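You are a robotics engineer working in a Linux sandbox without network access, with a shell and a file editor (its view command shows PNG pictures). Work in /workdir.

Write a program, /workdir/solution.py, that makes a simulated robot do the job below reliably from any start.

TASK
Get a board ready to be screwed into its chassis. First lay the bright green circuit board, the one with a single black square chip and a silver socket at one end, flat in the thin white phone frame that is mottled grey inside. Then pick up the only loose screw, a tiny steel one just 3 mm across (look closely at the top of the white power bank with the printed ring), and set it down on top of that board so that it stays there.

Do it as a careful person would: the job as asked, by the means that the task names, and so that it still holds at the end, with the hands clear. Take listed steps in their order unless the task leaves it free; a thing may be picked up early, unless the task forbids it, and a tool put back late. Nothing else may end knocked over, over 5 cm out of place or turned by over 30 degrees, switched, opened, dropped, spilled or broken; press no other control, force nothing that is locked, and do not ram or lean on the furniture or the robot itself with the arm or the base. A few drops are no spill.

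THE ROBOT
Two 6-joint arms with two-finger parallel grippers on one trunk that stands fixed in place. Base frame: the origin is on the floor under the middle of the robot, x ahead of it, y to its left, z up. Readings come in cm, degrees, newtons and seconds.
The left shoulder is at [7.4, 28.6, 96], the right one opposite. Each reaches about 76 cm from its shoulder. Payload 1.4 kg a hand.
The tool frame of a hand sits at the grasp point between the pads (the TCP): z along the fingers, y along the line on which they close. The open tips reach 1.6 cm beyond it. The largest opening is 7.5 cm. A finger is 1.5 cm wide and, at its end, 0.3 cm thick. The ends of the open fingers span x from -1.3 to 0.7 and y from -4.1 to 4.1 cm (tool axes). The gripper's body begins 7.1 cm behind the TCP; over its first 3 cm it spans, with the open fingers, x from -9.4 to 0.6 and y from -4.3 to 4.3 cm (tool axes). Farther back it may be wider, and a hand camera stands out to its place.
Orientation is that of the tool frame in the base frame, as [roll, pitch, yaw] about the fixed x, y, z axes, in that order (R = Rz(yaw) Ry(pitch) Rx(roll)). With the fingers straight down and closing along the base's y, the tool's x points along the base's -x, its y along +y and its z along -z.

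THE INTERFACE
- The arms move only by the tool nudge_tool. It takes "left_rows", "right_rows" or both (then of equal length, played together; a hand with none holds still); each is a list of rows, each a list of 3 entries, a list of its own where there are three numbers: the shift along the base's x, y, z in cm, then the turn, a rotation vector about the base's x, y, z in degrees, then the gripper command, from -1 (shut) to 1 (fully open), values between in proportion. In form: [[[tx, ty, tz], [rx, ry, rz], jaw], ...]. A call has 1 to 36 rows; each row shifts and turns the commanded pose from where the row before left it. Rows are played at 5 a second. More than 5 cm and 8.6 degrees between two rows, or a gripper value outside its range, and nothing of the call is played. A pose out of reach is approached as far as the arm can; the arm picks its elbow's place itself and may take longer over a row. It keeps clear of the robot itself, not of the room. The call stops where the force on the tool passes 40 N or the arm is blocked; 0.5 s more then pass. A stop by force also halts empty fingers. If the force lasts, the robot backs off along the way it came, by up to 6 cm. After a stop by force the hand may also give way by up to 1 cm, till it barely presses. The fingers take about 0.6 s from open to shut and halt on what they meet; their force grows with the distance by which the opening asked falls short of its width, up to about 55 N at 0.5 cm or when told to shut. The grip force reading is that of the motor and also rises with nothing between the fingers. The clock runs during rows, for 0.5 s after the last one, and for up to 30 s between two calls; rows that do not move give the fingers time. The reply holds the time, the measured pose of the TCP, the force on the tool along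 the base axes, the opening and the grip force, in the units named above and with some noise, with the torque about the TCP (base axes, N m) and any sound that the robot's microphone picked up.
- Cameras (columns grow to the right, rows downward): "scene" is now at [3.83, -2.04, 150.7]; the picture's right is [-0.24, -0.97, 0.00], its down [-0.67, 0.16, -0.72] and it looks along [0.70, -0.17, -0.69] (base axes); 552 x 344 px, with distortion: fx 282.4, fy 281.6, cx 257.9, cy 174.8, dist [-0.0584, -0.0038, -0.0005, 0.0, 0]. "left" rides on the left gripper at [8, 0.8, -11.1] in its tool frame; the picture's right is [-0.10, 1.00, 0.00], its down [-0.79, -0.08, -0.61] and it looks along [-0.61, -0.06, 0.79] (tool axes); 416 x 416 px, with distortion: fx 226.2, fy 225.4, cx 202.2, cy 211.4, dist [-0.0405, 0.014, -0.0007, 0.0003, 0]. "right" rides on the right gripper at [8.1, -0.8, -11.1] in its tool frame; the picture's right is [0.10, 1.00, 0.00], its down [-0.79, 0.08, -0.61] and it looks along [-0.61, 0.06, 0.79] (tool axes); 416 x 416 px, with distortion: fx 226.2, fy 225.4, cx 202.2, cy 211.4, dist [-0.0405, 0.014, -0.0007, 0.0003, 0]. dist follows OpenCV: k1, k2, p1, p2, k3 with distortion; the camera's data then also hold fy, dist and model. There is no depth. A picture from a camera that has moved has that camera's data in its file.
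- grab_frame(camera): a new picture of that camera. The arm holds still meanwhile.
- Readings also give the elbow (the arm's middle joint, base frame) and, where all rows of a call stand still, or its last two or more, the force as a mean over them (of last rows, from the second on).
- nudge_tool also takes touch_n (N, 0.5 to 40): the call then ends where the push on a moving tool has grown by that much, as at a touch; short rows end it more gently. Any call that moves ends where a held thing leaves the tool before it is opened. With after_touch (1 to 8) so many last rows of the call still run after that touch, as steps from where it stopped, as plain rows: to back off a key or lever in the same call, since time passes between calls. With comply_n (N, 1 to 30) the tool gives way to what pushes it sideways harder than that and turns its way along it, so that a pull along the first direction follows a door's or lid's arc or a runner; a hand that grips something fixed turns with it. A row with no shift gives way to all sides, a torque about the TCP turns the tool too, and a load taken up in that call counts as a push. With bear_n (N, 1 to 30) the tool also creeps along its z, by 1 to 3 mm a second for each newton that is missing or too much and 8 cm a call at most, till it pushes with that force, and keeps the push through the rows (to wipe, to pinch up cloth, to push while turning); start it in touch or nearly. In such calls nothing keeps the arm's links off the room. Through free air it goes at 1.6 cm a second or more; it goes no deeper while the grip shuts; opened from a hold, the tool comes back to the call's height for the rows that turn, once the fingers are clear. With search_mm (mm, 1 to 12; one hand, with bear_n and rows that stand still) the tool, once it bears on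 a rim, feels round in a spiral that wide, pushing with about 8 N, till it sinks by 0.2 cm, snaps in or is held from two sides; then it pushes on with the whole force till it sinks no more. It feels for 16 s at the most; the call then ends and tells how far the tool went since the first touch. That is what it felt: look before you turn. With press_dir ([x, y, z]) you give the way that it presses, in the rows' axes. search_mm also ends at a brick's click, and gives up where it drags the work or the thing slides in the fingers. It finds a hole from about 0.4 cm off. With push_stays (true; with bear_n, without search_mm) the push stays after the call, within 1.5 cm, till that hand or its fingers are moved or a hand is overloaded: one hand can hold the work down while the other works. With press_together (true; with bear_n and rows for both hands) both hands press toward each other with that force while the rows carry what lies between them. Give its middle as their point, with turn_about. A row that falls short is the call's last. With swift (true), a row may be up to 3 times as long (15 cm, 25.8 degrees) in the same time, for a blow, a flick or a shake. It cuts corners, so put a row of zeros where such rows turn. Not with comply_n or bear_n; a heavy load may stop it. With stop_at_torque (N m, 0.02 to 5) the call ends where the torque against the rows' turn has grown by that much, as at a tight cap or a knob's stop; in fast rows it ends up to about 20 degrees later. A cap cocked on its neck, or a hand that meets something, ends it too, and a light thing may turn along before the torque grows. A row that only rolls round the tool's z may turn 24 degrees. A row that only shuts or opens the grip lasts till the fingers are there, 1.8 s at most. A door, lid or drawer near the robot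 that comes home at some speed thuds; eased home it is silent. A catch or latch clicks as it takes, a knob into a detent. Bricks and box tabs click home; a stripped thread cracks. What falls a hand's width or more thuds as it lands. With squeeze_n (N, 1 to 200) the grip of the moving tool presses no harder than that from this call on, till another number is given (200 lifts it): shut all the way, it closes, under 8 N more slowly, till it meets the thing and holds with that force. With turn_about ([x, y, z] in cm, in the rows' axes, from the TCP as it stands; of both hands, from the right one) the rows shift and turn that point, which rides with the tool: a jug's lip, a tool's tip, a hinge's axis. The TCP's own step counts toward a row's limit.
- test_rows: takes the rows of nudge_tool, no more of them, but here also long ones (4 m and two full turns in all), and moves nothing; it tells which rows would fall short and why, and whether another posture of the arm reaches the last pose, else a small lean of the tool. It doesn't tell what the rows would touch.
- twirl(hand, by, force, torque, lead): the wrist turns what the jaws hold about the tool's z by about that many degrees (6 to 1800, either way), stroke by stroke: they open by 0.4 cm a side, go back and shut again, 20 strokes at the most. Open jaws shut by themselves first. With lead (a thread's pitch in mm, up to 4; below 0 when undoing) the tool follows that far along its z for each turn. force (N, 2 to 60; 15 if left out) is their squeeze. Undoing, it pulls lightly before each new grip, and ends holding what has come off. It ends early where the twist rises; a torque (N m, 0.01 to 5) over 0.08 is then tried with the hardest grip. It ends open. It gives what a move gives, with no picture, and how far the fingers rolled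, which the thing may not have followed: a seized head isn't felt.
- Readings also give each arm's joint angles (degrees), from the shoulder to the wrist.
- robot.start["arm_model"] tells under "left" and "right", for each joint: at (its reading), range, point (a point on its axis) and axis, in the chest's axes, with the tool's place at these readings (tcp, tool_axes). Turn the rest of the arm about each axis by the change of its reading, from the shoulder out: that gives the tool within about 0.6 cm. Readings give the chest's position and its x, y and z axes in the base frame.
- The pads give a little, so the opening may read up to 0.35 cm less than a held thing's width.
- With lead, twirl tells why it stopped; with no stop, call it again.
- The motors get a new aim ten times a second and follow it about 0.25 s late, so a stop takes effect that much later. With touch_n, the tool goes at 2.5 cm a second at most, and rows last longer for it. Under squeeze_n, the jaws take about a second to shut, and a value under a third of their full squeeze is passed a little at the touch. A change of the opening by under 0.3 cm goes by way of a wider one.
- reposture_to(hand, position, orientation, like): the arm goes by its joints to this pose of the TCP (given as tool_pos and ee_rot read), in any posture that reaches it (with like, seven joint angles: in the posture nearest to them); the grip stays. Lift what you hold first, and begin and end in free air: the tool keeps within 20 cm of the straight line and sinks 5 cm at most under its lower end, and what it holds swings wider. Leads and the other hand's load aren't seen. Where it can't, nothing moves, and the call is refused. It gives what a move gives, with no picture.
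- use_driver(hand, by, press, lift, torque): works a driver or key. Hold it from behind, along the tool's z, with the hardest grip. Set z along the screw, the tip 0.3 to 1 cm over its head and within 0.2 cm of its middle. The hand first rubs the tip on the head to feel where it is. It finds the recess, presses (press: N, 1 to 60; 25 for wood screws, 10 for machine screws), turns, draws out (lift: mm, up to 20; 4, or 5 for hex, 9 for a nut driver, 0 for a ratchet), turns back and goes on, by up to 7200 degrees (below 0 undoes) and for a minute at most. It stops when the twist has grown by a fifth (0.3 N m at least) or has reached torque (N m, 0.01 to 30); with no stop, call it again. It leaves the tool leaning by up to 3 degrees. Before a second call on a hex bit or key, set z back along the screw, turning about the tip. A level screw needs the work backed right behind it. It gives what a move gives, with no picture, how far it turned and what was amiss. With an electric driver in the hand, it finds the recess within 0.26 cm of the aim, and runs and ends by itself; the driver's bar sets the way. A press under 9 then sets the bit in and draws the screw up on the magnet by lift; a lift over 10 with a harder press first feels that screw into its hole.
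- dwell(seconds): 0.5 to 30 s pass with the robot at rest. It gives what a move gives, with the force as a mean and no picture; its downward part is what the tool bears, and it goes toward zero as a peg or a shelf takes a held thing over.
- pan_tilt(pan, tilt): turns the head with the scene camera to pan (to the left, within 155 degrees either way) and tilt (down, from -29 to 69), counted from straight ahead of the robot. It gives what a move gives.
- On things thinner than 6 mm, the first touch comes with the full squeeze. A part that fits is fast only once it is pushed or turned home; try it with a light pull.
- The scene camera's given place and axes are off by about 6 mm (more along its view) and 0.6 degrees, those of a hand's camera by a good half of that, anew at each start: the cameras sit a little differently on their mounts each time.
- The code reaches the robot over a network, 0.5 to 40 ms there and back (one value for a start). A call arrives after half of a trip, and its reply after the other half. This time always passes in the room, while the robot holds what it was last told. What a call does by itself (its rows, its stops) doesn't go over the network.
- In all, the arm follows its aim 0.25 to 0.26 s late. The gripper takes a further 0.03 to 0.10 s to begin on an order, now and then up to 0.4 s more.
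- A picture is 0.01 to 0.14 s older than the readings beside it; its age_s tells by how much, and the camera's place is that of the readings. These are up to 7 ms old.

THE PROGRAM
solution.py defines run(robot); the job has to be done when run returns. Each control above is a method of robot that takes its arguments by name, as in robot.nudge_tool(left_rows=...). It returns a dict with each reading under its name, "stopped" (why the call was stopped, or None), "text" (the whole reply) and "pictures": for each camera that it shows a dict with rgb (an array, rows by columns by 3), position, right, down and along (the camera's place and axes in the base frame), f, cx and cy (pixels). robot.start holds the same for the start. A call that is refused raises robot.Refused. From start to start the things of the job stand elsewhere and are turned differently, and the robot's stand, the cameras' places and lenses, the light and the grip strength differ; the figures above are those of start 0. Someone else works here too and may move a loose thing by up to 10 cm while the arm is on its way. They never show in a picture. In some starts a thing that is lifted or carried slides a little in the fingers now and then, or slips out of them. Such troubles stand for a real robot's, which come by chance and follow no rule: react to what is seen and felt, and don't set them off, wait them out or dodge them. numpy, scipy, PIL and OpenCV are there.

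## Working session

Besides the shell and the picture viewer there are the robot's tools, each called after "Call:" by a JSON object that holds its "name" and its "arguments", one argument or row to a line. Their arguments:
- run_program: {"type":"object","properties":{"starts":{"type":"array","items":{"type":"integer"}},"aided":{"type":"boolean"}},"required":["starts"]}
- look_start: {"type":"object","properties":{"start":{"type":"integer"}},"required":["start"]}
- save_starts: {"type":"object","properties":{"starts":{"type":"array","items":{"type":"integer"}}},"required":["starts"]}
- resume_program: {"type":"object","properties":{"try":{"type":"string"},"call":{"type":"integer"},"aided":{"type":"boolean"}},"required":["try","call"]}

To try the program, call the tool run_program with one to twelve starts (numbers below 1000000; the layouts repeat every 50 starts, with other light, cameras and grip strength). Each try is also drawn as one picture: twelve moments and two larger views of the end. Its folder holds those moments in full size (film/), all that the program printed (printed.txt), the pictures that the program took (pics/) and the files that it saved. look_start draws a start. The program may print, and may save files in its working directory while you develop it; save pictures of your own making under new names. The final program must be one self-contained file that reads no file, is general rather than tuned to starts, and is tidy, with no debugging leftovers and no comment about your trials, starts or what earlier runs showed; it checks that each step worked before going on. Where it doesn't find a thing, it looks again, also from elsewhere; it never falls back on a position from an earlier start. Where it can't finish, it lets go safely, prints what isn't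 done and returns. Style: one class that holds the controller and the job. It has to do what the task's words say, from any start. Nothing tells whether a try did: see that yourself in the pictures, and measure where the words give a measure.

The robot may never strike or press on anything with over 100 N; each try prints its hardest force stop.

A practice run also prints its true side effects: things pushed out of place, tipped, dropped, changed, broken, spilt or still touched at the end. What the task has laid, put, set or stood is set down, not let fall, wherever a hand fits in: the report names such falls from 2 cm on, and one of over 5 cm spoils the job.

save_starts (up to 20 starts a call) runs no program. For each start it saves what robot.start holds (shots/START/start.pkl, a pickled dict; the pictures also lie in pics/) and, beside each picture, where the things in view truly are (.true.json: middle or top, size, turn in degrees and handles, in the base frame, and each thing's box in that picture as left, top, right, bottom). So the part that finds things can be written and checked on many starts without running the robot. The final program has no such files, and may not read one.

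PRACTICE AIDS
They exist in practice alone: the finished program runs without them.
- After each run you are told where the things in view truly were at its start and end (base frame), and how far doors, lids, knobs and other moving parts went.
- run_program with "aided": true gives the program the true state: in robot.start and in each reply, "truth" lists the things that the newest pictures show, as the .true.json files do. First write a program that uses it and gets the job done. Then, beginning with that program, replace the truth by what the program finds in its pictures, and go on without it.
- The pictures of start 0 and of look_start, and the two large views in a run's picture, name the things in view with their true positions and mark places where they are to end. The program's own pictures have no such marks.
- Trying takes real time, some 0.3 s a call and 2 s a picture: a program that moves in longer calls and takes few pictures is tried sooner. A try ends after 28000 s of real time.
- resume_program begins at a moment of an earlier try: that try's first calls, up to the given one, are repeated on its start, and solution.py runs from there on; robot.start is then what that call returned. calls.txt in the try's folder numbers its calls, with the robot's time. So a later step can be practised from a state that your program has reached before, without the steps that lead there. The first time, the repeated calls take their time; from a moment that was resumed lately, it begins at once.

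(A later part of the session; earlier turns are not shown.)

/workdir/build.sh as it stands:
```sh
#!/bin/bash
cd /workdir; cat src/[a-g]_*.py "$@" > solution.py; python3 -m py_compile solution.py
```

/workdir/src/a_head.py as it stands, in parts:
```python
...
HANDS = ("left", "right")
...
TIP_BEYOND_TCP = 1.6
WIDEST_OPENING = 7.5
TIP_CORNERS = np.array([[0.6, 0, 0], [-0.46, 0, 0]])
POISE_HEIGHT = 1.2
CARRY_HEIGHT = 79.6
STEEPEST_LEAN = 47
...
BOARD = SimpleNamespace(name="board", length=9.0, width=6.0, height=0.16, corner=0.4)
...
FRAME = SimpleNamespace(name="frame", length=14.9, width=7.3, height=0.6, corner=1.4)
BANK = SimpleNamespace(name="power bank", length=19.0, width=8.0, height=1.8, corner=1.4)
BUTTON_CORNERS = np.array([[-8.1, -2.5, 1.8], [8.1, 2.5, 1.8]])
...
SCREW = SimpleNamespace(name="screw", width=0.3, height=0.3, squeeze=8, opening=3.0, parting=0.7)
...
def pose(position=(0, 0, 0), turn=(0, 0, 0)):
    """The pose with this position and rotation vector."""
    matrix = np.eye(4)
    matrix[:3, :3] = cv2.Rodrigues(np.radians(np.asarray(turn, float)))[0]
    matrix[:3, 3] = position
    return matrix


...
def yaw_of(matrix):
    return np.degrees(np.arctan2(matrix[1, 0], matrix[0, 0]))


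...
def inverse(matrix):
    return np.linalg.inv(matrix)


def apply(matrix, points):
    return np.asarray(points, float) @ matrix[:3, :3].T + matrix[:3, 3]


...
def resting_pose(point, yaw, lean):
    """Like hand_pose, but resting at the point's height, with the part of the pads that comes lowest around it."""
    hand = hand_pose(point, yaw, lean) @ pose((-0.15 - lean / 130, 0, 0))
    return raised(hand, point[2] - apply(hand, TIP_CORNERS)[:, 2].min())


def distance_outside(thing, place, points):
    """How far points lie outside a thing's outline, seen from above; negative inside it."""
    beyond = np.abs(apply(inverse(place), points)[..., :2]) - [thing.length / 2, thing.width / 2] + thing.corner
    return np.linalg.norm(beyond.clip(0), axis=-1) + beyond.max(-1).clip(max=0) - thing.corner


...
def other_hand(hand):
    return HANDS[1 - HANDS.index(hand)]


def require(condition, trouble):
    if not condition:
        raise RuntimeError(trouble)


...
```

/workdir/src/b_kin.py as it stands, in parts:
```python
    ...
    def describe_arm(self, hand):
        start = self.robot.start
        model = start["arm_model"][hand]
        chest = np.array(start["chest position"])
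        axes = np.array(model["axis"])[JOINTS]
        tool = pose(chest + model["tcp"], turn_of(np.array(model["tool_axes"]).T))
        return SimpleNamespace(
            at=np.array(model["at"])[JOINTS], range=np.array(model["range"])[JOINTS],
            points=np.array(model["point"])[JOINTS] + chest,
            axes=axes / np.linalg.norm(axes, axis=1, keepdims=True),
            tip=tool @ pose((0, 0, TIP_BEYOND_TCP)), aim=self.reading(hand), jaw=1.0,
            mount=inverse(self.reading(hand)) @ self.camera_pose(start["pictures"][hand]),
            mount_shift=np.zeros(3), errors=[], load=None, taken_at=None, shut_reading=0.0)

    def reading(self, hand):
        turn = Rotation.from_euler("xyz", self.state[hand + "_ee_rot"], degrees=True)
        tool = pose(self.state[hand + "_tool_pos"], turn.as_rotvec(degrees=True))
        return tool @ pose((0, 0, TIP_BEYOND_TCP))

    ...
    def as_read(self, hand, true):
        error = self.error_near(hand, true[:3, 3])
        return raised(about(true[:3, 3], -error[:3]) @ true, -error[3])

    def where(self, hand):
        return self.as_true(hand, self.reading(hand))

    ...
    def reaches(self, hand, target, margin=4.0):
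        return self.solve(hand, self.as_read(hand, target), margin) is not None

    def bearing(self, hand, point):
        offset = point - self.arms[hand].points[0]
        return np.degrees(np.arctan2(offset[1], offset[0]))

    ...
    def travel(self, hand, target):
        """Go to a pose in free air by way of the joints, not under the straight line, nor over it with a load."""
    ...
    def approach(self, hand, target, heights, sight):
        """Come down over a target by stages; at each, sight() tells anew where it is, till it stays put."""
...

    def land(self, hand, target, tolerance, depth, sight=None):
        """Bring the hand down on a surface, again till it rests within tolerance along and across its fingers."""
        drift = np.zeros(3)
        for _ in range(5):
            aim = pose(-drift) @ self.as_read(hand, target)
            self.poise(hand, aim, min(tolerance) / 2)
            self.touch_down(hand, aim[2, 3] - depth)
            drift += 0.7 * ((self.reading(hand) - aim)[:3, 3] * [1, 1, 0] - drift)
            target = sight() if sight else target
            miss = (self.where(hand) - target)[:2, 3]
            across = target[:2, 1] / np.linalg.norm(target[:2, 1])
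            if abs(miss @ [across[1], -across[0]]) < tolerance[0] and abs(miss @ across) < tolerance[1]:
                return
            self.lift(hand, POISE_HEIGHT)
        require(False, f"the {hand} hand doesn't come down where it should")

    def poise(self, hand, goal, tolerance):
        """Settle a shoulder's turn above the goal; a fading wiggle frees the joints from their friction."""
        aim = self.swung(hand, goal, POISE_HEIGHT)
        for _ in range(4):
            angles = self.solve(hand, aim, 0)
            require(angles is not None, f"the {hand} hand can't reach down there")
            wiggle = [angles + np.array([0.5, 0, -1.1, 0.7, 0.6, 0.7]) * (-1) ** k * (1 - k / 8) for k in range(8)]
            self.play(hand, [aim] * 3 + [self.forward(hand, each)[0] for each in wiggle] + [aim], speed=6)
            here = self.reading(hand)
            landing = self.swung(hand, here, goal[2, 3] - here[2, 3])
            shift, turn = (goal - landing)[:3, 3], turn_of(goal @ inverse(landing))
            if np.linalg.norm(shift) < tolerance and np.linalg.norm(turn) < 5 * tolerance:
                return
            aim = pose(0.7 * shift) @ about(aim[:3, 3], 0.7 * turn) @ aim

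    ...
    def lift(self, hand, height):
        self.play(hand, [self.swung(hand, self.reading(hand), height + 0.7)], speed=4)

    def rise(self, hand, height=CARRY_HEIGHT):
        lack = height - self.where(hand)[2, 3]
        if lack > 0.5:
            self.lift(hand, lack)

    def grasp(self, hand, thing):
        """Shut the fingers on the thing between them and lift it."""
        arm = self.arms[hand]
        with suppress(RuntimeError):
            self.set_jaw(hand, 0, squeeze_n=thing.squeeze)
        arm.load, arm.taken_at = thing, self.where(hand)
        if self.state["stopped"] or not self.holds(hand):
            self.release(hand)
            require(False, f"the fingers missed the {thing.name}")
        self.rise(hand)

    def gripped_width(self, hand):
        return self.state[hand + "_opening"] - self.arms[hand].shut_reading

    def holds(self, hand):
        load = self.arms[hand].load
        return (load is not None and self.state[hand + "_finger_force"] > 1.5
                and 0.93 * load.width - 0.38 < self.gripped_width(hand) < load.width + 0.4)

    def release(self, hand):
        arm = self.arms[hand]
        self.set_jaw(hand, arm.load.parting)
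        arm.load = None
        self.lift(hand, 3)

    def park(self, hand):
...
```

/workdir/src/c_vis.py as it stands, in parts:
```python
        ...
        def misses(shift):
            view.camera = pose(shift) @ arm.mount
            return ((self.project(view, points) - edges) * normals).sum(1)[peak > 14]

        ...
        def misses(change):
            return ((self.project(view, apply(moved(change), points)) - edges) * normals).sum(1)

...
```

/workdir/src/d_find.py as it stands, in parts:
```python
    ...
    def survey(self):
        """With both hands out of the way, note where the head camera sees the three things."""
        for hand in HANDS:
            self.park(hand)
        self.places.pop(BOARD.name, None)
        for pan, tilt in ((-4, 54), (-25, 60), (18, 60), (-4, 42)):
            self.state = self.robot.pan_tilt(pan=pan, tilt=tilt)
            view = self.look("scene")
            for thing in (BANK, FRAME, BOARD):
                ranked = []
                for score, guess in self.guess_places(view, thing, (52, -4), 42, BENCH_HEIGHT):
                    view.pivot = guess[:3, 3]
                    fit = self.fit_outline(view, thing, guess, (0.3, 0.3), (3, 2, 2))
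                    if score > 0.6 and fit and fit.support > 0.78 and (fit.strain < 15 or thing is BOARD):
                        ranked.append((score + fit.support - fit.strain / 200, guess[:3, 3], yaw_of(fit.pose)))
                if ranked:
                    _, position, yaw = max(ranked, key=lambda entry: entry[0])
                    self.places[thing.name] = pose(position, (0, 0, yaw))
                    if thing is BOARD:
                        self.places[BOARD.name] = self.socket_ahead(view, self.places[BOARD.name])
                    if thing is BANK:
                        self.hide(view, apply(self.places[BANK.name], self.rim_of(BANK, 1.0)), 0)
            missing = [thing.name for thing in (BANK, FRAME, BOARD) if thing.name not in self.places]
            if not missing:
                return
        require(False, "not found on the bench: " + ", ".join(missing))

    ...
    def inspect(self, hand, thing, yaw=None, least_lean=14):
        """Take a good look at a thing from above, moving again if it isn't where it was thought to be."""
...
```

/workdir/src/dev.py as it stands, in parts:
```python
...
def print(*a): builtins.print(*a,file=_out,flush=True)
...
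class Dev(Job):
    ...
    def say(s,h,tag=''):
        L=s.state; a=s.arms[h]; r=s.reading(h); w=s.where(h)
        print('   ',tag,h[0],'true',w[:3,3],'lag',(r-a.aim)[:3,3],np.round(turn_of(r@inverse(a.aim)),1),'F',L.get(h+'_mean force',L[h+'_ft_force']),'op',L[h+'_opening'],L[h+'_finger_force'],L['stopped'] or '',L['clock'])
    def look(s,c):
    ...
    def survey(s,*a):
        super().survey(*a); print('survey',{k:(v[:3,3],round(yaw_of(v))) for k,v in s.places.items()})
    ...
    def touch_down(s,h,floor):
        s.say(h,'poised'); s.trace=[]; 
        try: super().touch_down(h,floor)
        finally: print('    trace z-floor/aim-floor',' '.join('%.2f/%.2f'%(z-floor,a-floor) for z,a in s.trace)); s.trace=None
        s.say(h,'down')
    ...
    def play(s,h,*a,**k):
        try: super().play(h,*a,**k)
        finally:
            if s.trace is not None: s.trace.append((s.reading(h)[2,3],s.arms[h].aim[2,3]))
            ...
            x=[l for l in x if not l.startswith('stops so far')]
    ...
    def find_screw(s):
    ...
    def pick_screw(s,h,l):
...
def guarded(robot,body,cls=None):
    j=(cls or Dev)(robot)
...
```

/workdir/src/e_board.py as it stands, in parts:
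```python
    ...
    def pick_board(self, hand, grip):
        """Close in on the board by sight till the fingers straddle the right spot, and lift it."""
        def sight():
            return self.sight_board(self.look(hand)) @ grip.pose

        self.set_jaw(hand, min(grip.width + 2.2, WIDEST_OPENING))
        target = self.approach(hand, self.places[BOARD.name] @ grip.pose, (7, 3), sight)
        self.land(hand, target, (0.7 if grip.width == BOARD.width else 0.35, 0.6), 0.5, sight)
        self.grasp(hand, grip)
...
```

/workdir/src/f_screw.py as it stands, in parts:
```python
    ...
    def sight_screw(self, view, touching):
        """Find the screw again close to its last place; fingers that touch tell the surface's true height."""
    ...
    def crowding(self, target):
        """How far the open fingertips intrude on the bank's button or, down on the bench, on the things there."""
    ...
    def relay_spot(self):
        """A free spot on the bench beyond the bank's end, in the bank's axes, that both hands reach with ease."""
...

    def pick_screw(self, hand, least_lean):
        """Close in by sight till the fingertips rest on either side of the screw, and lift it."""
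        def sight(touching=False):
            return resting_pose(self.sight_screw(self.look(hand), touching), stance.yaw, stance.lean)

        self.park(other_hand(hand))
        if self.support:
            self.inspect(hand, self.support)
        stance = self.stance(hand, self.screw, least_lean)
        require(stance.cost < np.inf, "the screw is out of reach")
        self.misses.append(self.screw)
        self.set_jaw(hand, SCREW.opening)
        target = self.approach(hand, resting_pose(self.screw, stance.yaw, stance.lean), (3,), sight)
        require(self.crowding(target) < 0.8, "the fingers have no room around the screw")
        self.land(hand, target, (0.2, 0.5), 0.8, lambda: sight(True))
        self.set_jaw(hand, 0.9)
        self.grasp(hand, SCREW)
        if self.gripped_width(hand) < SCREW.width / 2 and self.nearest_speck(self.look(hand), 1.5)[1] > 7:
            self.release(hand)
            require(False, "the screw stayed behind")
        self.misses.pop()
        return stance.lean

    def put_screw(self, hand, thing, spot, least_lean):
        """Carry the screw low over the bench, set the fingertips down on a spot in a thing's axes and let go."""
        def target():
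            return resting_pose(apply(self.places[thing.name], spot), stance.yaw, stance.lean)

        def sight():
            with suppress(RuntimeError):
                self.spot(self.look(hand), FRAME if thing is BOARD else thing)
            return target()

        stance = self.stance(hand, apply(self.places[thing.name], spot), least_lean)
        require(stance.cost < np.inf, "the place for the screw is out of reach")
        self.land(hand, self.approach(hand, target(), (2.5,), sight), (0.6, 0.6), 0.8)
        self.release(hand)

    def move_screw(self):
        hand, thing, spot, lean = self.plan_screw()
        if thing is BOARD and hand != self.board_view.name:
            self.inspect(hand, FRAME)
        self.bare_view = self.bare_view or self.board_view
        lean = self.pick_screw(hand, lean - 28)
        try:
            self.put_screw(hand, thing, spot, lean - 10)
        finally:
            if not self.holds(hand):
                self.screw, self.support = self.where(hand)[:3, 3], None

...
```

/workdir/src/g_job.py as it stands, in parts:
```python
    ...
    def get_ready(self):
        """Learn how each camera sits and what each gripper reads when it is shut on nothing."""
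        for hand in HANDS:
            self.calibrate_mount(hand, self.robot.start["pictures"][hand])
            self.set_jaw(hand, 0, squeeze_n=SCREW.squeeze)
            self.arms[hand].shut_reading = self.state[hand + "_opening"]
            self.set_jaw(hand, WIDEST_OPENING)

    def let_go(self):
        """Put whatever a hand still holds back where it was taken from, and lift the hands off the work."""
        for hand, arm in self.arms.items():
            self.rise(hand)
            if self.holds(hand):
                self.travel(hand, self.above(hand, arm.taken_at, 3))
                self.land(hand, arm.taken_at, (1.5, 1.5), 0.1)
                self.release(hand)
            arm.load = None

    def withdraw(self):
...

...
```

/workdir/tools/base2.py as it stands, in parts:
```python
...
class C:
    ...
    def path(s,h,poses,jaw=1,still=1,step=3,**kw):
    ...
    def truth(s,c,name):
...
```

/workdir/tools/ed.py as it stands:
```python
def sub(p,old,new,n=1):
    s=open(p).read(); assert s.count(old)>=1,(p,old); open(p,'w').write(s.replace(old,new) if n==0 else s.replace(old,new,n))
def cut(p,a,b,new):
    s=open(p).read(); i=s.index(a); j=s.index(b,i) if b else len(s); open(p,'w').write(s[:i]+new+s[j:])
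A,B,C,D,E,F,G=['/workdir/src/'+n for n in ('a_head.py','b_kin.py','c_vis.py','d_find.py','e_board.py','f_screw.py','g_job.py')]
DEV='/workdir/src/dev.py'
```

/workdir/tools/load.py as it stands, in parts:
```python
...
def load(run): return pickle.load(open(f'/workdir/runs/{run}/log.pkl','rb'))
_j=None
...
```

```bash
cd /workdir && diff runs/031_start0/solution.py runs/033_start6/solution.py | head -120; cat tools/cyc2.py | head -40
```

```text
130c130
<         self.places = {}
---
>         self.places, self.doubted_places = {}, []
360c360,361
<         self.set_jaw(hand, 0, squeeze_n=thing.squeeze)
---
>         with suppress(RuntimeError):
>             self.set_jaw(hand, 0, squeeze_n=thing.squeeze)
362c363
<         if not self.holds(hand):
---
>         if self.state["stopped"] or not self.holds(hand):
382a384,386
>         if self.arms[hand].jaw < 1:
>             self.rise(hand)
>             self.set_jaw(hand, WIDEST_OPENING)
387,388d390
<         if self.arms[hand].jaw < 1:
<             self.set_jaw(hand, WIDEST_OPENING)
599c601
<                     if score > 0.6 and fit and fit.support > 0.78 and fit.strain < 15:
---
>                     if score > 0.6 and fit and fit.support > 0.78 and (fit.strain < 15 or thing is BOARD):
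614c616
<         """The best fit of a thing's outline at or around a guess, or None."""
---
>         """The best fit of a thing's outline at or around a guess, facing the same way, or None."""
617,618c619
<         guesses = [guess] + [other @ pose(turn=(0, 0, 180 * round((yaw_of(guess) - yaw_of(other)) / 180)))
<                              for _, other in others
---
>         guesses = [guess] + [other for _, other in others
628a630,631
>         for fit in fits:
>             fit.pose = fit.pose @ pose(turn=(0, 0, 180 * (fit.pose[:3, 0] @ guess[:3, 0] < 0)))
766c769
<     def held_board(self, hand, grip):
---
>     def held_board(self, view, grip):
768d770
<         view = self.look(hand)
770c772
<         require(self.holds(hand), "the board is no longer in the hand")
---
>         require(self.holds(view.name), "the board is no longer in the hand")
790a793,801
>     def confirm_frame(self, view):
>         """Make sure that the frame is still under the board, unless it has turned up there after such a doubt."""
>         place = self.places[FRAME.name]
>         fit = self.best_fit(view, FRAME, place, (1.5, 0.5), 0)
>         witnesses = self.doubted_places + ([fit.pose] if fit else [])
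>         if all(np.linalg.norm((witness - place)[:2, 3]) > 2 for witness in witnesses):
>             self.doubted_places.append(place)
>             require(False, "the frame is no longer where it was")
> 
794c805,807
<         target, self.places[BOARD.name] = self.seating_pose(hand, self.held_board(hand, grip))
---
>         view = self.look(hand)
>         self.confirm_frame(view)
>         target, self.places[BOARD.name] = self.seating_pose(hand, self.held_board(view, grip))
import sys,re; sys.path.insert(0,'/workdir/tools')
from load import *
ims=[]; rows=[]
for d in sorted(glob.glob(f'/workdir/runs/{sys.argv[1]}_*')):
    r=d.split('/')[-1]; L=load(r); o=open(d+'/out.txt').read().splitlines(); C=[i for i,l in enumerate(o) if l.startswith('CYCLE')]
    was=[(re.search(r'was \[(\d*)\]',o[i])[1] or '?') for i in C]+['?']
    for k,i in enumerate(C):
        l=o[i]; idx=int(re.search(r'#(\d+)',l)[1]); lean=int(l.split()[3]); loc=[float(v) for v in re.search(r'loc \[(.*?)\]',l)[1].split()]
        g,dx,dz=re.search(r'(\S+) dx (\S+) dz (\S+)',l).groups(); m=re.search(r'from (\S+) to (\S+)',l)
        seg=o[(C[k-1] if k else 0):i]; a=[x for x in seg if ' jaw 0.9' in x][-1]; b=[x for x in seg[:seg.index(a)] if 'landed' in x][-1]
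        P=lambda x:np.array([float(v) for v in re.search(r'true \[(.*?)\]',x)[1].split()])
        e=L[idx-1]; j,v=revive(e); drift=v.hand[:3,:3].T@(P(a)-P(b))
        bad='LOST' if 'LOST' in l else 'slip' if 'SLIP' in l else ('stay' if float(m[1])<1 else 'flick') if float(m[2])>1.0 else 'TIP' if was[k+1] not in '0?' else 'ok'
        if was[k] not in '0?': continue
        rows.append((bad,r[9:],lean,loc[0],drift[0],float(dx),loc[1],loc[1]-drift[1],loc[2],g,float(dz)))
for b in sorted(rows,key=lambda b:(b[0]=='ok',b[2],b[3])):
    if b[0]!='ok': print('%5s s%s L%d x%.2f dx%.2f/%.2f y%.2f/%.2f roll%.1f %s dz%.2f'%b)
ok=[b for b in rows if b[0]=='ok']; A=np.array([b[2:9] for b in ok]); print(len(ok),'ok: mean',A.mean(0),'sd',A.std(0),'|y|',np.abs(A[:,5]).mean())
for lean in (8,12,16,20): print(lean,' '.join('%.2f%s'%(b[3]-b[5],'h' if float(b[9][:4])>.15 else '') for b in sorted(ok,key=lambda b:b[3]-b[5]) if abs(b[2]-lean)<2))
```

```bash
cd /workdir && cat > tools/cyc3.py <<'EOF'
import sys,re,glob,collections
T=collections.defaultdict(list)
for run in sys.argv[1:]:
  for d in sorted(glob.glob(f'/workdir/runs/{run}_*')):
    o=open(d+'/out.txt').read().splitlines(); C=[l for l in o if l.startswith('CYCLE')]
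    was=[(re.search(r'was \[(\d*)\]',l) or [0,''])[1] or '?' for l in C]+['?']
    for k,l in enumerate(C):
        m=re.search(r'from (\S+) to (\S+)',l); p=re.search(r'put (\d+) (\S+)',l)
        if not m or not p or float(m[2])>1 or '?' in (was[k],was[k+1]): continue
        lean=int(l.split()[3]); w=float(p[2].split('/')[0])
        T[('up' if was[k]=='0' else 'tipped',lean,int(p[1])-lean,'head' if w>.15 else 'shank')].append(was[k+1])
for k in sorted(T): print(k,' '.join(T[k]))
EOF
python3 tools/cyc3.py 034 035 036 037
```

```text
('tipped', 8, 12, 'head') 116
('tipped', 16, 12, 'head') 115
('up', 8, 12, 'shank') 0 0
('up', 12, 12, 'shank') 0 0
('up', 12, 28, 'shank') 0
('up', 16, 12, 'shank') 0
('up', 20, 20, 'shank') 0
```

```bash
cd /workdir && cat tools/load.py; cat > /tmp/q.py <<'EOF'
import sys; sys.path.insert(0,'/workdir/tools')
import pickle,glob,numpy as np
np.set_printoptions(precision=2,suppress=True)
for d in sorted(glob.glob('/workdir/runs/034_*'))[:2]:
    L=pickle.load(open(d+'/log.pkl','rb'))
    for i,e in enumerate(L[:110]):
        if e['screw'] is None: continue
        p=e['pic']; v=e['screw']-np.array(p['position']); t=e['truth'].get('tiny loose screw')
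        if np.linalg.norm(v)<17: print(i,'d %.1f'%np.linalg.norm(v),'z %.1f'%(v@p['along']),'op %.1f'%e['state'][e['cam']+'_opening'],t and (t['tilt'],t.get('box')),end=' ; ')
    print()
EOF
python3 /tmp/q.py | cut -c1-3500
```

```text
import sys,pickle,os,glob; sys.path.insert(0,'/workdir/tools')
from kin import start,truth
exec(''.join(open(f).read() for f in sorted(glob.glob('/workdir/src/[a-g]_*.py'))))
np.set_printoptions(precision=2,suppress=True,linewidth=200)
def load(run): return pickle.load(open(f'/workdir/runs/{run}/log.pkl','rb'))
_j=None
def revive(e,cls=None):
    j=(cls or Job)(SimpleNamespace(start=start(0)))
    import copy
    j.arms={h:SimpleNamespace(**copy.deepcopy(a)) for h,a in e['arms'].items()}; j.places=dict(e['places']); j.state=e['state']
    return j,j.view_of(e['cam'],e['pic'])
def grid(ims,cols,out='/workdir/view/a.png'):
    h=max(i.shape[0] for i in ims); w=max(i.shape[1] for i in ims); rows=(len(ims)+cols-1)//cols
    M=np.zeros((rows*h,cols*w,3),np.uint8)
    for k,i in enumerate(ims): M[k//cols*h:k//cols*h+i.shape[0],k%cols*w:k%cols*w+i.shape[1]]=np.clip(i if i.ndim==3 else i[...,None],0,255)
    cv2.imwrite(out,M[...,::-1])
5 d 15.1 z 15.0 op 3.0 None ; 6 d 15.2 z 15.1 op 3.0 None ; 7 d 15.5 z 15.5 op 3.0 None ; 8 d 16.1 z 15.7 op 0.1 None ; 
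4 d 16.8 z 16.1 op 2.9 None ; 
```

```bash
cd /workdir && cat > /tmp/q.py <<'EOF'
import sys; sys.path.insert(0,'/workdir/tools')
import pickle,glob,numpy as np
np.set_printoptions(precision=2,suppress=True)
R=[]
for d in sorted(glob.glob('/workdir/runs/03[56]_*')):
    try: L=pickle.load(open(d+'/log.pkl','rb'))
    except Exception: continue
    for i,e in enumerate(L):
        if e['screw'] is None or e['state'][e['cam']+'_opening']<2: continue
        p=e['pic']; v=e['screw']-np.array(p['position']); t=e['truth'].get('tiny loose screw')
        R.append((v@p['along'],t is not None,np.degrees(np.arccos(-v[2]/np.linalg.norm(v))),t['tilt'] if t else -1))
R=np.array(R,float)
for a in np.arange(13,20,.5):
    m=(R[:,0]>=a)&(R[:,0]<a+.5)
    if m.any(): print(a,m.sum(),R[m,1].sum(),(R[m,3]>0).sum())
for a in np.arange(0,45,5):
    m=(R[:,2]>=a)&(R[:,2]<a+5)&(R[:,0]<16)
    if m.any(): print('ang',a,m.sum(),R[m,1].sum())
EOF
python3 /tmp/q.py; for r in 035 036; do python3 tools/cyc2.py $r | cut -c1-260; done
```

```text
13.0 3 2.0 0
13.5 4 2.0 0
14.0 9 5.0 3
14.5 122 51.0 11
15.0 166 45.0 6
15.5 93 19.0 3
16.0 70 6.0 1
16.5 47 4.0 1
17.0 21 6.0 1
17.5 19 4.0 1
18.0 6 2.0 0
18.5 5 2.0 0
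19.0 7 0.0 0
19.5 6 0.0 0
ang 10 1 0.0
ang 15 7 6.0
ang 20 3 3.0
ang 25 8 4.0
ang 30 28 6.0
ang 35 87 21.0
ang 40 131 28.0
 stay s13 L8 x-0.33 dx-0.20/-0.37 y0.03/-0.04 roll-0.1 0.00/26 dz0.15
flick s28 L8 x-0.12 dx0.00/-0.00 y-0.09/-0.10 roll0.1 0.25/9 dz0.00
  TIP s19 L8 x-0.10 dx-0.01/-0.08 y0.05/0.28 roll0.2 0.23/9 dz-0.01
  TIP s19 L8 x-0.05 dx-0.10/-0.09 y0.11/0.07 roll0.0 0.23/9 dz-0.01
 stay s13 L12 x-0.35 dx-0.21/-0.34 y0.07/-0.02 roll0.0 0.00/36 dz0.13
flick s5 L12 x-0.28 dx0.16/0.16 y0.25/0.27 roll-0.1 0.00/55 dz0.01
flick s19 L12 x0.06 dx0.00/-0.01 y0.04/0.04 roll-0.0 0.00/18 dz0.08
 stay s13 L16 x-0.04 dx-0.27/-0.59 y0.06/0.01 roll-0.0 0.00/0 dz0.23
 stay s28 L16 x0.01 dx0.06/-0.01 y-0.27/-0.29 roll0.1 0.00/42 dz0.08
 slip s24 L16 x0.32 dx-0.01/0.01 y0.13/0.14 roll-0.1 0.22/11 dz-0.00
 slip s24 L16 x0.34 dx-0.12/-0.20 y0.03/-0.04 roll-0.1 0.24/8 dz-0.02
 stay s5 L20 x-0.00 dx0.09/0.11 y-0.04/0.12 roll0.8 0.00/42 dz0.02
 stay s19 L20 x0.07 dx-0.14/-0.14 y0.16/0.25 roll0.2 0.07/0 dz0.00
 LOST s13 L20 x0.17 dx-0.41/-0.42 y-0.04/-0.12 roll-0.0 0.00/29 dz0.00
 stay s24 L20 x0.28 dx-0.29/-0.41 y0.17/0.30 roll0.0 0.00/42 dz-0.02
 stay s24 L20 x0.35 dx-0.01/-0.25 y0.36/0.31 roll-0.5 0.00/31 dz0.36
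44 ok: mean [13.32 -0.04 -0.07 -0.1   0.08  0.08  0.05] sd [4.45 0.22 0.09 0.11 0.1  0.14 0.22] |y| 0.1310838185274291
8 -0.48 -0.39 -0.31 -0.28 -0.26 -0.25 -0.17 -0.15 -0.14 -0.11 -0.08 -0.06 0.12
12 -0.21 -0.17 -0.16 -0.15 -0.06h -0.03 -0.01h 0.18h 0.18 0.25 0.31h
16 0.00 0.10 0.13 0.14 0.15 0.27 0.34 0.42 0.43h 0.46
20 0.11 0.16h 0.17 0.31h 0.38h 0.41 0.45h 0.46 0.49Traceback (most recent call last):
  File "/workdir/tools/cyc2.py", line 9, in <module>
    g,dx,dz=re.search(r'(\S+) dx (\S+) dz (\S+)',l).groups(); m=re.search(r'from (\S+) to (\S+)',l)
            ^^^^^^^^^^^^^^^^^^^^^^^^^^^^^^^^^^^^^^^^^^^^^^
AttributeError: 'NoneType' object has no attribute 'groups'
```

```bash
cd /workdir && cp -r src src_old5 && cat > /tmp/e1.py <<'EOF'
exec(open('tools/ed.py').read())
sub(A,'pose((-0.15 - lean / 130, 0, 0))','pose((-0.11 - lean / 130, 0, 0))')
sub(B,'taken_at=None, shut_reading=0.0)','taken_at=None, shut_opening=0.0, shut_force=0.0)')
cut(B,'    def land(self','    def poise(self','''    def is_over(self, hand, target, tolerance):
        """Whether the hand is within tolerance of a target, along and across its fingers."""
        miss = (self.where(hand) - target)[:2, 3]
        across = target[:2, 1] / np.linalg.norm(target[:2, 1])
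        return abs(miss @ [across[1], -across[0]]) < tolerance[0] and abs(miss @ across) < tolerance[1]

    def land(self, hand, target, tolerance, depth, sight=None):
        """Bring the hand down on a surface, again till it rests on the target, which sight() may put right."""
        drift = np.zeros(3)
        for _ in range(6):
            aim = pose(-drift) @ self.as_read(hand, target)
            self.poise(hand, aim, max(min(tolerance) / 2, 0.1))
            self.touch_down(hand, aim[2, 3] - depth)
            target = sight() if sight else target
            if self.is_over(hand, target, tolerance):
                return target
            drift += 0.7 * ((self.reading(hand) - aim)[:3, 3] * [1, 1, 0] - drift)
            self.lift(hand, POISE_HEIGHT)
        require(False, f"the {hand} hand doesn't come down where it should")

''')
cut(B,'    def grasp(self','    def release(self','''    def grasp(self, hand, thing):
        """Shut the fingers on the thing between them and lift it."""
        arm = self.arms[hand]
        with suppress(RuntimeError):
            self.set_jaw(hand, 0, squeeze_n=thing.squeeze)
            if self.gripped_width(hand) < PAD_GIVE:
                self.set_jaw(hand, 0, squeeze_n=FULL_SQUEEZE)
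        arm.load, arm.taken_at = thing, self.where(hand)
        if self.state["stopped"] or not self.holds(hand):
            self.release(hand)
            require(False, f"the fingers missed the {thing.name}")
        self.rise(hand)

    def gripped_width(self, hand):
        return self.state[hand + "_opening"] - self.arms[hand].shut_opening

    def holds(self, hand):
        """Whether the load is still there; one so thin that it sinks into the pads shows in the force alone."""
        arm, width, force = self.arms[hand], self.gripped_width(hand), self.state[hand + "_finger_force"]
        return (arm.load is not None and 0.93 * arm.load.width - 0.38 < width < arm.load.width + 0.4
                and force > (1.5 if width >= PAD_GIVE else arm.shut_force + 4))

''')
sub(A,'WIDEST_OPENING = 7.5\n','WIDEST_OPENING = 7.5\nPAD_GIVE = 0.04\nFULL_SQUEEZE = 200\n')
sub(G,'''            self.set_jaw(hand, 0, squeeze_n=SCREW.squeeze)
            self.arms[hand].shut_reading = self.state[hand + "_opening"]
''','''            self.set_jaw(hand, 0, squeeze_n=FULL_SQUEEZE)
            arm.shut_opening, arm.shut_force = self.state[hand + "_opening"], self.state[hand + "_finger_force"]
''')
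sub(G,'''        for hand in HANDS:
            self.calibrate''','''        for hand, arm in self.arms.items():
            self.calibrate''')
cut(F,'    def pick_screw(self','    def put_screw(self','''    def pick_screw(self, hand, least_lean):
        """Close in by sight till the fingertips rest close on either side of the screw, and lift it."""
        def sight(touching=False):
            if touching:  # Fingers that still pressed on the surface would creep along it as they shut.
                self.play(hand, [self.reading(hand)])
            return resting_pose(self.sight_screw(self.look(hand), touching), stance.yaw, stance.lean)

        self.park(other_hand(hand))
        if self.support:
            self.inspect(hand, self.support)
        stance = self.stance(hand, self.screw, least_lean)
        require(stance.cost < np.inf, "the screw is out of reach")
        self.misses.append(self.screw)
        self.set_jaw(hand, SCREW.opening)
        target = self.approach(hand, resting_pose(self.screw, stance.yaw, stance.lean), (3,), sight)
        require(self.crowding(target) < 0.8, "the fingers have no room around the screw")
        for _ in range(3):
            target = self.land(hand, target, (0.14, 0.14), 0.8, lambda: sight(True))
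            self.set_jaw(hand, 0.9)
            if self.is_over(hand, target, (0.18, 0.18)):
                self.grasp(hand, SCREW)
                self.misses.pop()
                return stance.lean
            self.lift(hand, POISE_HEIGHT)
            self.set_jaw(hand, SCREW.opening)
        require(False, "the fingers keep creeping away from the screw")

''')
sub(F,'lean = self.pick_screw(hand, lean - 28)','lean = self.pick_screw(hand, max(16, lean - 28))')
sub(F,'''        def sight():
            with suppress(RuntimeError):
                self.spot(self.look(hand), FRAME if thing is BOARD else thing)
            return target()
''','''        def sight():
            with suppress(RuntimeError):
                self.spot(self.look(hand), FRAME if thing is BOARD else thing)
            require(self.holds(hand), "the screw has slipped from the fingers")
            return target()
''')
sub(F,'(2.5,), sight), (0.6, 0.6), 0.8)','(2.5,), sight), (1.0, 1.0), 0.8)')
EOF
python3 /tmp/e1.py; grep -n "shut_reading" src/*.py
cat > /tmp/t13.py <<'EOF'
class Dev3(Dev):
    tilt=None; force_lean=None; notes=[]
    def look(s,c):
        v=super().look(c); t=s.truth.get('tiny loose screw')
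        if t: s.tilt=t['tilt']; s.tpos=np.array(t['centre'])
        return v
    def is_over(s,h,T,tol):
        m=apply(inverse(T),s.where(h)[:3,3]); m=(s.where(h)-T)[:2,3]; a=T[:2,1]/np.linalg.norm(T[:2,1]); s.T=T
        if min(tol)<.5: s.notes.append('%s%.2f,%.2f'%('c' if tol[0]>.15 else 'l',m@[a[1],-a[0]],m@a))
        return super().is_over(h,T,tol)
    def set_jaw(s,h,o,**k):
        try: super().set_jaw(h,o,**k)
        finally:
            if o==0 and hasattr(s,'T'):
                T=s.T; m=(s.where(h)-T)[:2,3]; a=T[:2,1]/np.linalg.norm(T[:2,1])
                s.notes.append('shut%.2f,%.2f=%.2f/%.0f'%(m@[a[1],-a[0]],m@a,s.state[h+'_opening'],s.state[h+'_finger_force'])+('THUD' if 'thud' in s.state['text'] else ''))
    def release(s,h):
        s.notes.append('rel=%.2f/%.0f'%(s.state[h+'_opening'],s.state[h+'_finger_force'])); super().release(h)
def check(j,h):
    j.tilt=None; j.set_jaw(h,3)
    for k in range(3):
        y=j.bearing(h,j.screw); P=apply(pose(j.screw,(0,0,y)),(5.5+.3*k,0,0)); P[2]=78.8 if j.support else 78.4
        for lean in range(16,46,4):
            T=resting_pose(P,y,lean)
            if j.reaches(h,T): break
        j.travel(h,T); j.look(h)
        if j.tilt is not None: return
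def body(j):
    j.get_ready(); j.survey(); rng=np.random.default_rng(int(j.places['board'][0,3]*100)); print('EMPTY',[(a.shut_opening,a.shut_force) for a in j.arms.values()])
    h='left'; bad=0; j.find_screw()
    for n in range(12):
      j.notes.clear(); head=['CYCLE',n,'bank' if j.support else 'wood','was',j.tilt]
      try:
        lean=j.pick_screw(h,[16,16,20][n%3]); S=j.screw.copy(); l2=min(lean+int(rng.choice([8,16,22,28])),46); head+=['lean',lean,l2]
        onbank=not j.support
        spot=(rng.uniform(-1,3)*np.sign(yaw_of(j.places['power bank'])),rng.uniform(-1,1),1.8) if onbank else np.add(j.relay_spot(),[0,rng.uniform(-.5,.5),0])
        try: j.put_screw(h,BANK,spot,l2)
        finally:
            if not j.holds(h): w=j.where(h)[:3,3]; j.support=BANK if distance_outside(BANK,j.places['power bank'],w)<0 else None; j.screw=np.r_[w[:2],77.8 if j.support else 76]
        check(j,h); print(*head,*j.notes,'-> tilt',j.tilt,'off %.1f'%np.linalg.norm((j.tpos-w)[:2]) if j.tilt is not None else '')
        if j.tilt is None or np.linalg.norm((j.tpos-w)[:2])>1.5:
            j.board_view=j.bare_view=None; j.sight_screw(j.look(h),False)
      except RuntimeError as e:
        print(*head,*j.notes,'TROUBLE',e); bad+=1
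        if bad>3: break
        j.let_go(); j.bare_view=SimpleNamespace(name=h); j.find_screw(); j.park(other_hand(h)); check(j,h)
    j.withdraw()
def run(robot): guarded(robot,body,Dev3)
EOF
./build.sh src/dev.py /tmp/t13.py
```

```text
(no output)
```

Call:
{"name": "run_program", "arguments": {
  "starts": [5,13,19,24,25,28],
  "aided": true
}}

```text
start 5: the program ran to its end; ended at 66 s after 46 calls; force stops 0; side effects: none; picture: runs/039_start5/film.png
truly, at the start (base frame, cm): charging board middle [49.2, -19.9, 76.3], turned 150.0 degrees; white phone frame middle [56.6, -4.7, 76.3], turned -165.0 degrees; wireless power bank middle [47.9, 15.0, 76.9], turned 0.0 degrees; power bank button middle [50.4, 6.9, 77.9], slid to -0.0 (shut 0.0, open 0.2); red opened phone middle [68.5, 7.0, 76.4], turned -90.0 degrees
truly, at the end (base frame, cm): charging board middle [49.2, -19.9, 76.3], turned 150.0 degrees; white phone frame middle [56.6, -4.7, 76.3], turned -165.0 degrees; wireless power bank middle [47.9, 15.0, 76.9], turned 0.0 degrees; power bank button middle [50.4, 6.9, 77.9], slid to -0.0 (shut 0.0, open 0.2); red opened phone middle [68.5, 7.0, 76.4], turned -90.0 degrees; gold back cover middle [83.0, 15.5, 76.3], turned -4.0 degrees; hot plate power button middle [84.3, 4.8, 79.1], slid to -0.0 (shut 0.0, open 0.2); yellow tester screwdriver middle [80.8, 47.1, 76.9], turned 40.0 degrees; dark grey phone middle [87.0, 33.4, 76.9], turned 13.0 degrees; beige rag middle [89.9, 27.3, 77.0], its own corners [[81.3, 30.9, 76.3], [84.9, 19.7, 76.2], [97.4, 24.5, 76.6], [95.2, 34.7, 76.8]], 73% lying open; hot plate dial middle [83.5, -7.8, 78.8], turned to -50.0 degrees (shut -50.0, open 50.0)
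truly, parts that move: power bank button slides from 0 (shut) to 2 (open) mm: -0 at the start, -0 to -0 on the way, -0 at the end; hot plate power button slides from 0 (shut) to 2 (open) mm: -0 at the start, -0 to -0 on the way, -0 at the end; hot plate dial turns from -50 (shut) to 50 (open) degrees: -50 at the start, -50 to -50 on the way, -50 at the end

start 13: the program ran to its end; ended at 50 s after 36 calls; force stops 0; side effects: none; picture: runs/039_start13/film.png
truly, at the start (base frame, cm): charging board middle [48.6, -29.5, 76.3], turned -152.0 degrees; white phone frame middle [66.5, -6.5, 76.3], turned 87.0 degrees; power bank button middle [50.4, 6.9, 77.9], slid to -0.0 (shut 0.0, open 0.2); wireless power bank middle [47.9, 15.0, 76.9], turned 0.0 degrees; red opened phone middle [68.5, 7.0, 76.4], turned -90.0 degrees
truly, at the end (base frame, cm): charging board middle [48.6, -29.5, 76.3], turned -152.0 degrees; white phone frame middle [66.5, -6.5, 76.3], turned 87.0 degrees; wireless power bank middle [47.9, 15.0, 76.9], turned 0.0 degrees; power bank button middle [50.4, 6.9, 77.9], slid to -0.0 (shut 0.0, open 0.2); red opened phone middle [68.5, 7.0, 76.4], turned -90.0 degrees; gold back cover middle [83.0, 15.5, 76.3], turned -4.0 degrees; yellow tester screwdriver middle [80.8, 47.1, 76.9], turned 40.0 degrees; dark grey phone middle [87.0, 33.4, 76.9], turned 13.0 degrees; beige rag middle [89.9, 27.3, 77.0], its own corners [[81.3, 30.9, 76.3], [84.9, 19.7, 76.2], [97.4, 24.5, 76.6], [95.2, 34.7, 76.8]], 73% lying open; hot plate dial middle [83.5, -7.8, 78.8], turned to -50.0 degrees (shut -50.0, open 50.0)
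truly, parts that move: power bank button slides from 0 (shut) to 2 (open) mm: -0 at the start, -0 to -0 on the way, -0 at the end; hot plate power button slides from 0 (shut) to 2 (open) mm: -0 at the start, -0 to -0 on the way, -0 at the end; hot plate dial turns from -50 (shut) to 50 (open) degrees: -50 at the start, -50 to -50 on the way, -50 at the end

start 19: the program ran to its end; ended at 50 s after 36 calls; force stops 0; side effects: none; picture: runs/039_start19/film.png
truly, at the start (base frame, cm): charging board middle [39.3, -29.7, 76.3], turned 34.0 degrees; white phone frame middle [62.9, -11.8, 76.3], turned -86.0 degrees; wireless power bank middle [47.9, 10.0, 76.9], turned 0.0 degrees; power bank button middle [50.4, 1.9, 77.9], slid to -0.0 (shut 0.0, open 0.2); red opened phone middle [68.5, 2.0, 76.4], turned -90.0 degrees
truly, at the end (base frame, cm): charging board middle [39.3, -29.7, 76.3], turned 34.0 degrees; white phone frame middle [62.9, -11.8, 76.3], turned -86.0 degrees; wireless power bank middle [47.9, 10.0, 76.9], turned 0.0 degrees; power bank button middle [50.4, 1.9, 77.9], slid to -0.0 (shut 0.0, open 0.2); red opened phone middle [68.5, 2.0, 76.4], turned -90.0 degrees; gold back cover middle [83.0, 10.5, 76.3], turned -4.0 degrees; hot plate power button middle [84.3, -0.2, 79.1], slid to -0.0 (shut 0.0, open 0.2); yellow tester screwdriver middle [80.8, 42.1, 76.9], turned 40.0 degrees; dark grey phone middle [87.0, 28.4, 76.9], turned 13.0 degrees; beige rag middle [89.9, 22.4, 77.0], its own corners [[81.3, 25.9, 76.3], [84.9, 14.7, 76.2], [97.4, 19.5, 76.6], [95.2, 29.7, 76.8]], 73% lying open; hot plate dial middle [83.5, -12.8, 78.8], turned to -50.0 degrees (shut -50.0, open 50.0)
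truly, parts that move: power bank button slides from 0 (shut) to 2 (open) mm: -0 at the start, -0 to -0 on the way, -0 at the end; hot plate dial turns from -50 (shut) to 50 (open) degrees: -50 at the start, -50 to -50 on the way, -50 at the end; hot plate power button slides from 0 (shut) to 2 (open) mm: -0 at the start, -0 to -0 on the way, -0 at the end

start 24: the program ran to its end; ended at 99 s after 73 calls; force stops 0; side effects: none; picture: runs/039_start24/film.png
truly, at the start (base frame, cm): charging board middle [37.6, -15.4, 76.3], turned -170.0 degrees; white phone frame middle [61.6, -11.4, 76.3], turned -66.0 degrees; wireless power bank middle [47.9, 10.0, 76.9], turned 0.0 degrees; power bank button middle [50.4, 1.9, 77.9], slid to -0.0 (shut 0.0, open 0.2); red opened phone middle [68.5, 2.0, 76.4], turned -90.0 degrees
truly, at the end (base frame, cm): charging board middle [37.6, -15.4, 76.3], turned -170.0 degrees; white phone frame middle [61.6, -11.4, 76.3], turned -66.0 degrees; wireless power bank middle [47.9, 10.0, 76.9], turned 0.0 degrees; power bank button middle [50.4, 1.9, 77.9], slid to -0.0 (shut 0.0, open 0.2); red opened phone middle [68.5, 2.0, 76.4], turned -90.0 degrees; gold back cover middle [83.0, 10.5, 76.3], turned -4.0 degrees; hot plate power button middle [84.3, -0.2, 79.1], slid to -0.0 (shut 0.0, open 0.2); yellow tester screwdriver middle [80.8, 42.1, 76.9], turned 40.0 degrees; dark grey phone middle [87.0, 28.4, 76.9], turned 13.0 degrees; beige rag middle [89.9, 22.3, 77.0], its own corners [[81.3, 25.9, 76.3], [84.9, 14.7, 76.2], [97.4, 19.5, 76.6], [95.2, 29.7, 76.8]], 73% lying open; hot plate dial middle [83.5, -12.8, 78.8], turned to -50.0 degrees (shut -50.0, open 50.0)
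truly, parts that move: power bank button slides from 0 (shut) to 2 (open) mm: -0 at the start, -0 to -0 on the way, -0 at the end; hot plate power button slides from 0 (shut) to 2 (open) mm: -0 at the start, -0 to -0 on the way, -0 at the end; hot plate dial turns from -50 (shut) to 50 (open) degrees: -50 at the start, -50 to -50 on the way, -50 at the end

start 25: the program ran to its end; ended at 50 s after 35 calls; force stops 0; side effects: none; picture: runs/039_start25/film.png
truly, at the start (base frame, cm): charging board middle [36.0, -20.6, 76.3], turned 142.0 degrees; white phone frame middle [41.7, -6.8, 76.3], turned -23.0 degrees; power bank button middle [45.4, 6.9, 77.9], slid to -0.0 (shut 0.0, open 0.2); wireless power bank middle [42.9, 15.0, 76.9], turned 0.0 degrees; red opened phone middle [63.5, 7.0, 76.4], turned -90.0 degrees
truly, at the end (base frame, cm): charging board middle [36.0, -20.6, 76.3], turned 142.0 degrees; white phone frame middle [41.7, -6.8, 76.3], turned -23.0 degrees; tiny loose screw middle [42.9, 16.9, 77.9], turned -90.0 degrees; wireless power bank middle [42.9, 15.0, 76.9], turned 0.0 degrees; power bank button middle [45.4, 6.9, 77.9], slid to -0.0 (shut 0.0, open 0.2); red opened phone middle [63.5, 7.0, 76.4], turned -90.0 degrees; gold back cover middle [78.0, 15.5, 76.3], turned -4.0 degrees; hot plate power button middle [79.3, 4.8, 79.1], slid to -0.0 (shut 0.0, open 0.2); yellow tester screwdriver middle [75.8, 47.1, 76.9], turned 40.0 degrees; dark grey phone middle [82.0, 33.4, 76.9], turned 13.0 degrees; beige rag middle [84.9, 27.3, 77.0], its own corners [[76.3, 30.9, 76.3], [79.9, 19.7, 76.2], [92.4, 24.5, 76.6], [90.2, 34.7, 76.8]], 73% lying open; hot plate dial middle [78.5, -7.8, 78.8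], turned to -50.0 degrees (shut -50.0, open 50.0)
truly, parts that move: power bank button slides from 0 (shut) to 2 (open) mm: -0 at the start, -0 to -0 on the way, -0 at the end; hot plate dial turns from -50 (shut) to 50 (open) degrees: -50 at the start, -50 to -50 on the way, -50 at the end; hot plate power button slides from 0 (shut) to 2 (open) mm: -0 at the start, -0 to -0 on the way, -0 at the end

start 28: the program ran to its end; ended at 187 s after 133 calls; force stops 0; side effects: loose screw tipped; loose screw was dragged, not carried; picture: runs/039_start28/film.png
truly, at the start (base frame, cm): charging board middle [43.9, -26.6, 76.3], turned 20.0 degrees; white phone frame middle [60.8, -11.9, 76.3], turned -158.0 degrees; wireless power bank middle [47.9, 10.0, 76.9], turned 0.0 degrees; power bank button middle [50.4, 1.9, 77.9], slid to -0.0 (shut 0.0, open 0.2); red opened phone middle [68.5, 2.0, 76.4], turned -90.0 degrees
truly, at the end (base frame, cm): charging board middle [43.9, -26.6, 76.3], turned 20.0 degrees; white phone frame middle [60.8, -11.9, 76.3], turned -158.0 degrees; wireless power bank middle [47.9, 10.0, 76.9], turned 0.0 degrees
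truly, parts that move: power bank button slides from 0 (shut) to 2 (open) mm: -0 at the start, -0 to -0 on the way, -0 at the end; hot plate power button slides from 0 (shut) to 2 (open) mm: -0 at the start, -0 to -0 on the way, -0 at the end; hot plate dial turns from -50 (shut) to 50 (open) degrees: -50 at the start, -50 to -50 on the way, -50 at the end
```

```bash
cd /workdir && for d in runs/039_*; do echo $d; grep -v '^ ' $d/out.txt | cut -c1-250| tail -4; done; tail -12 runs/039_start13/out.txt | cut -c1-200
```

```text
runs/039_start13

Traceback (most recent call last):
numpy.linalg.LinAlgError: 0-dimensional array given. Array must be at least two-dimensional

runs/039_start19

Traceback (most recent call last):
numpy.linalg.LinAlgError: 0-dimensional array given. Array must be at least two-dimensional

runs/039_start24

Traceback (most recent call last):
numpy.linalg.LinAlgError: 0-dimensional array given. Array must be at least two-dimensional

runs/039_start25

Traceback (most recent call last):
numpy.linalg.LinAlgError: 0-dimensional array given. Array must be at least two-dimensional

runs/039_start28
FOUND [45.94  3.2  77.8 ] power bank
CYCLE 2 bank was 116 l0.70,-0.13 TROUBLE the screw is no longer where it was
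FOUND [45.72  3.34 77.8 ] power bank
CYCLE 3 bank was 116 l0.70,-0.21 TROUBLE the screw is no longer where it was
runs/039_start5

Traceback (most recent call last):
numpy.linalg.LinAlgError: 0-dimensional array given. Array must be at least two-dimensional

            ~~~~~~~^^^
  File "solution.py", line 69, in inverse
    return np.linalg.inv(matrix)
           ~~~~~~~~~~~~~^^^^^^^^
    _assert_stacked_square(a)
    ~~~~~~~~~~~~~~~~~~~~~~^^^
    raise LinAlgError('%d-dimensional array given. Array must be '
            'at least two-dimensional' % a.ndim)
numpy.linalg.LinAlgError: 0-dimensional array given. Array must be at least two-dimensional
```

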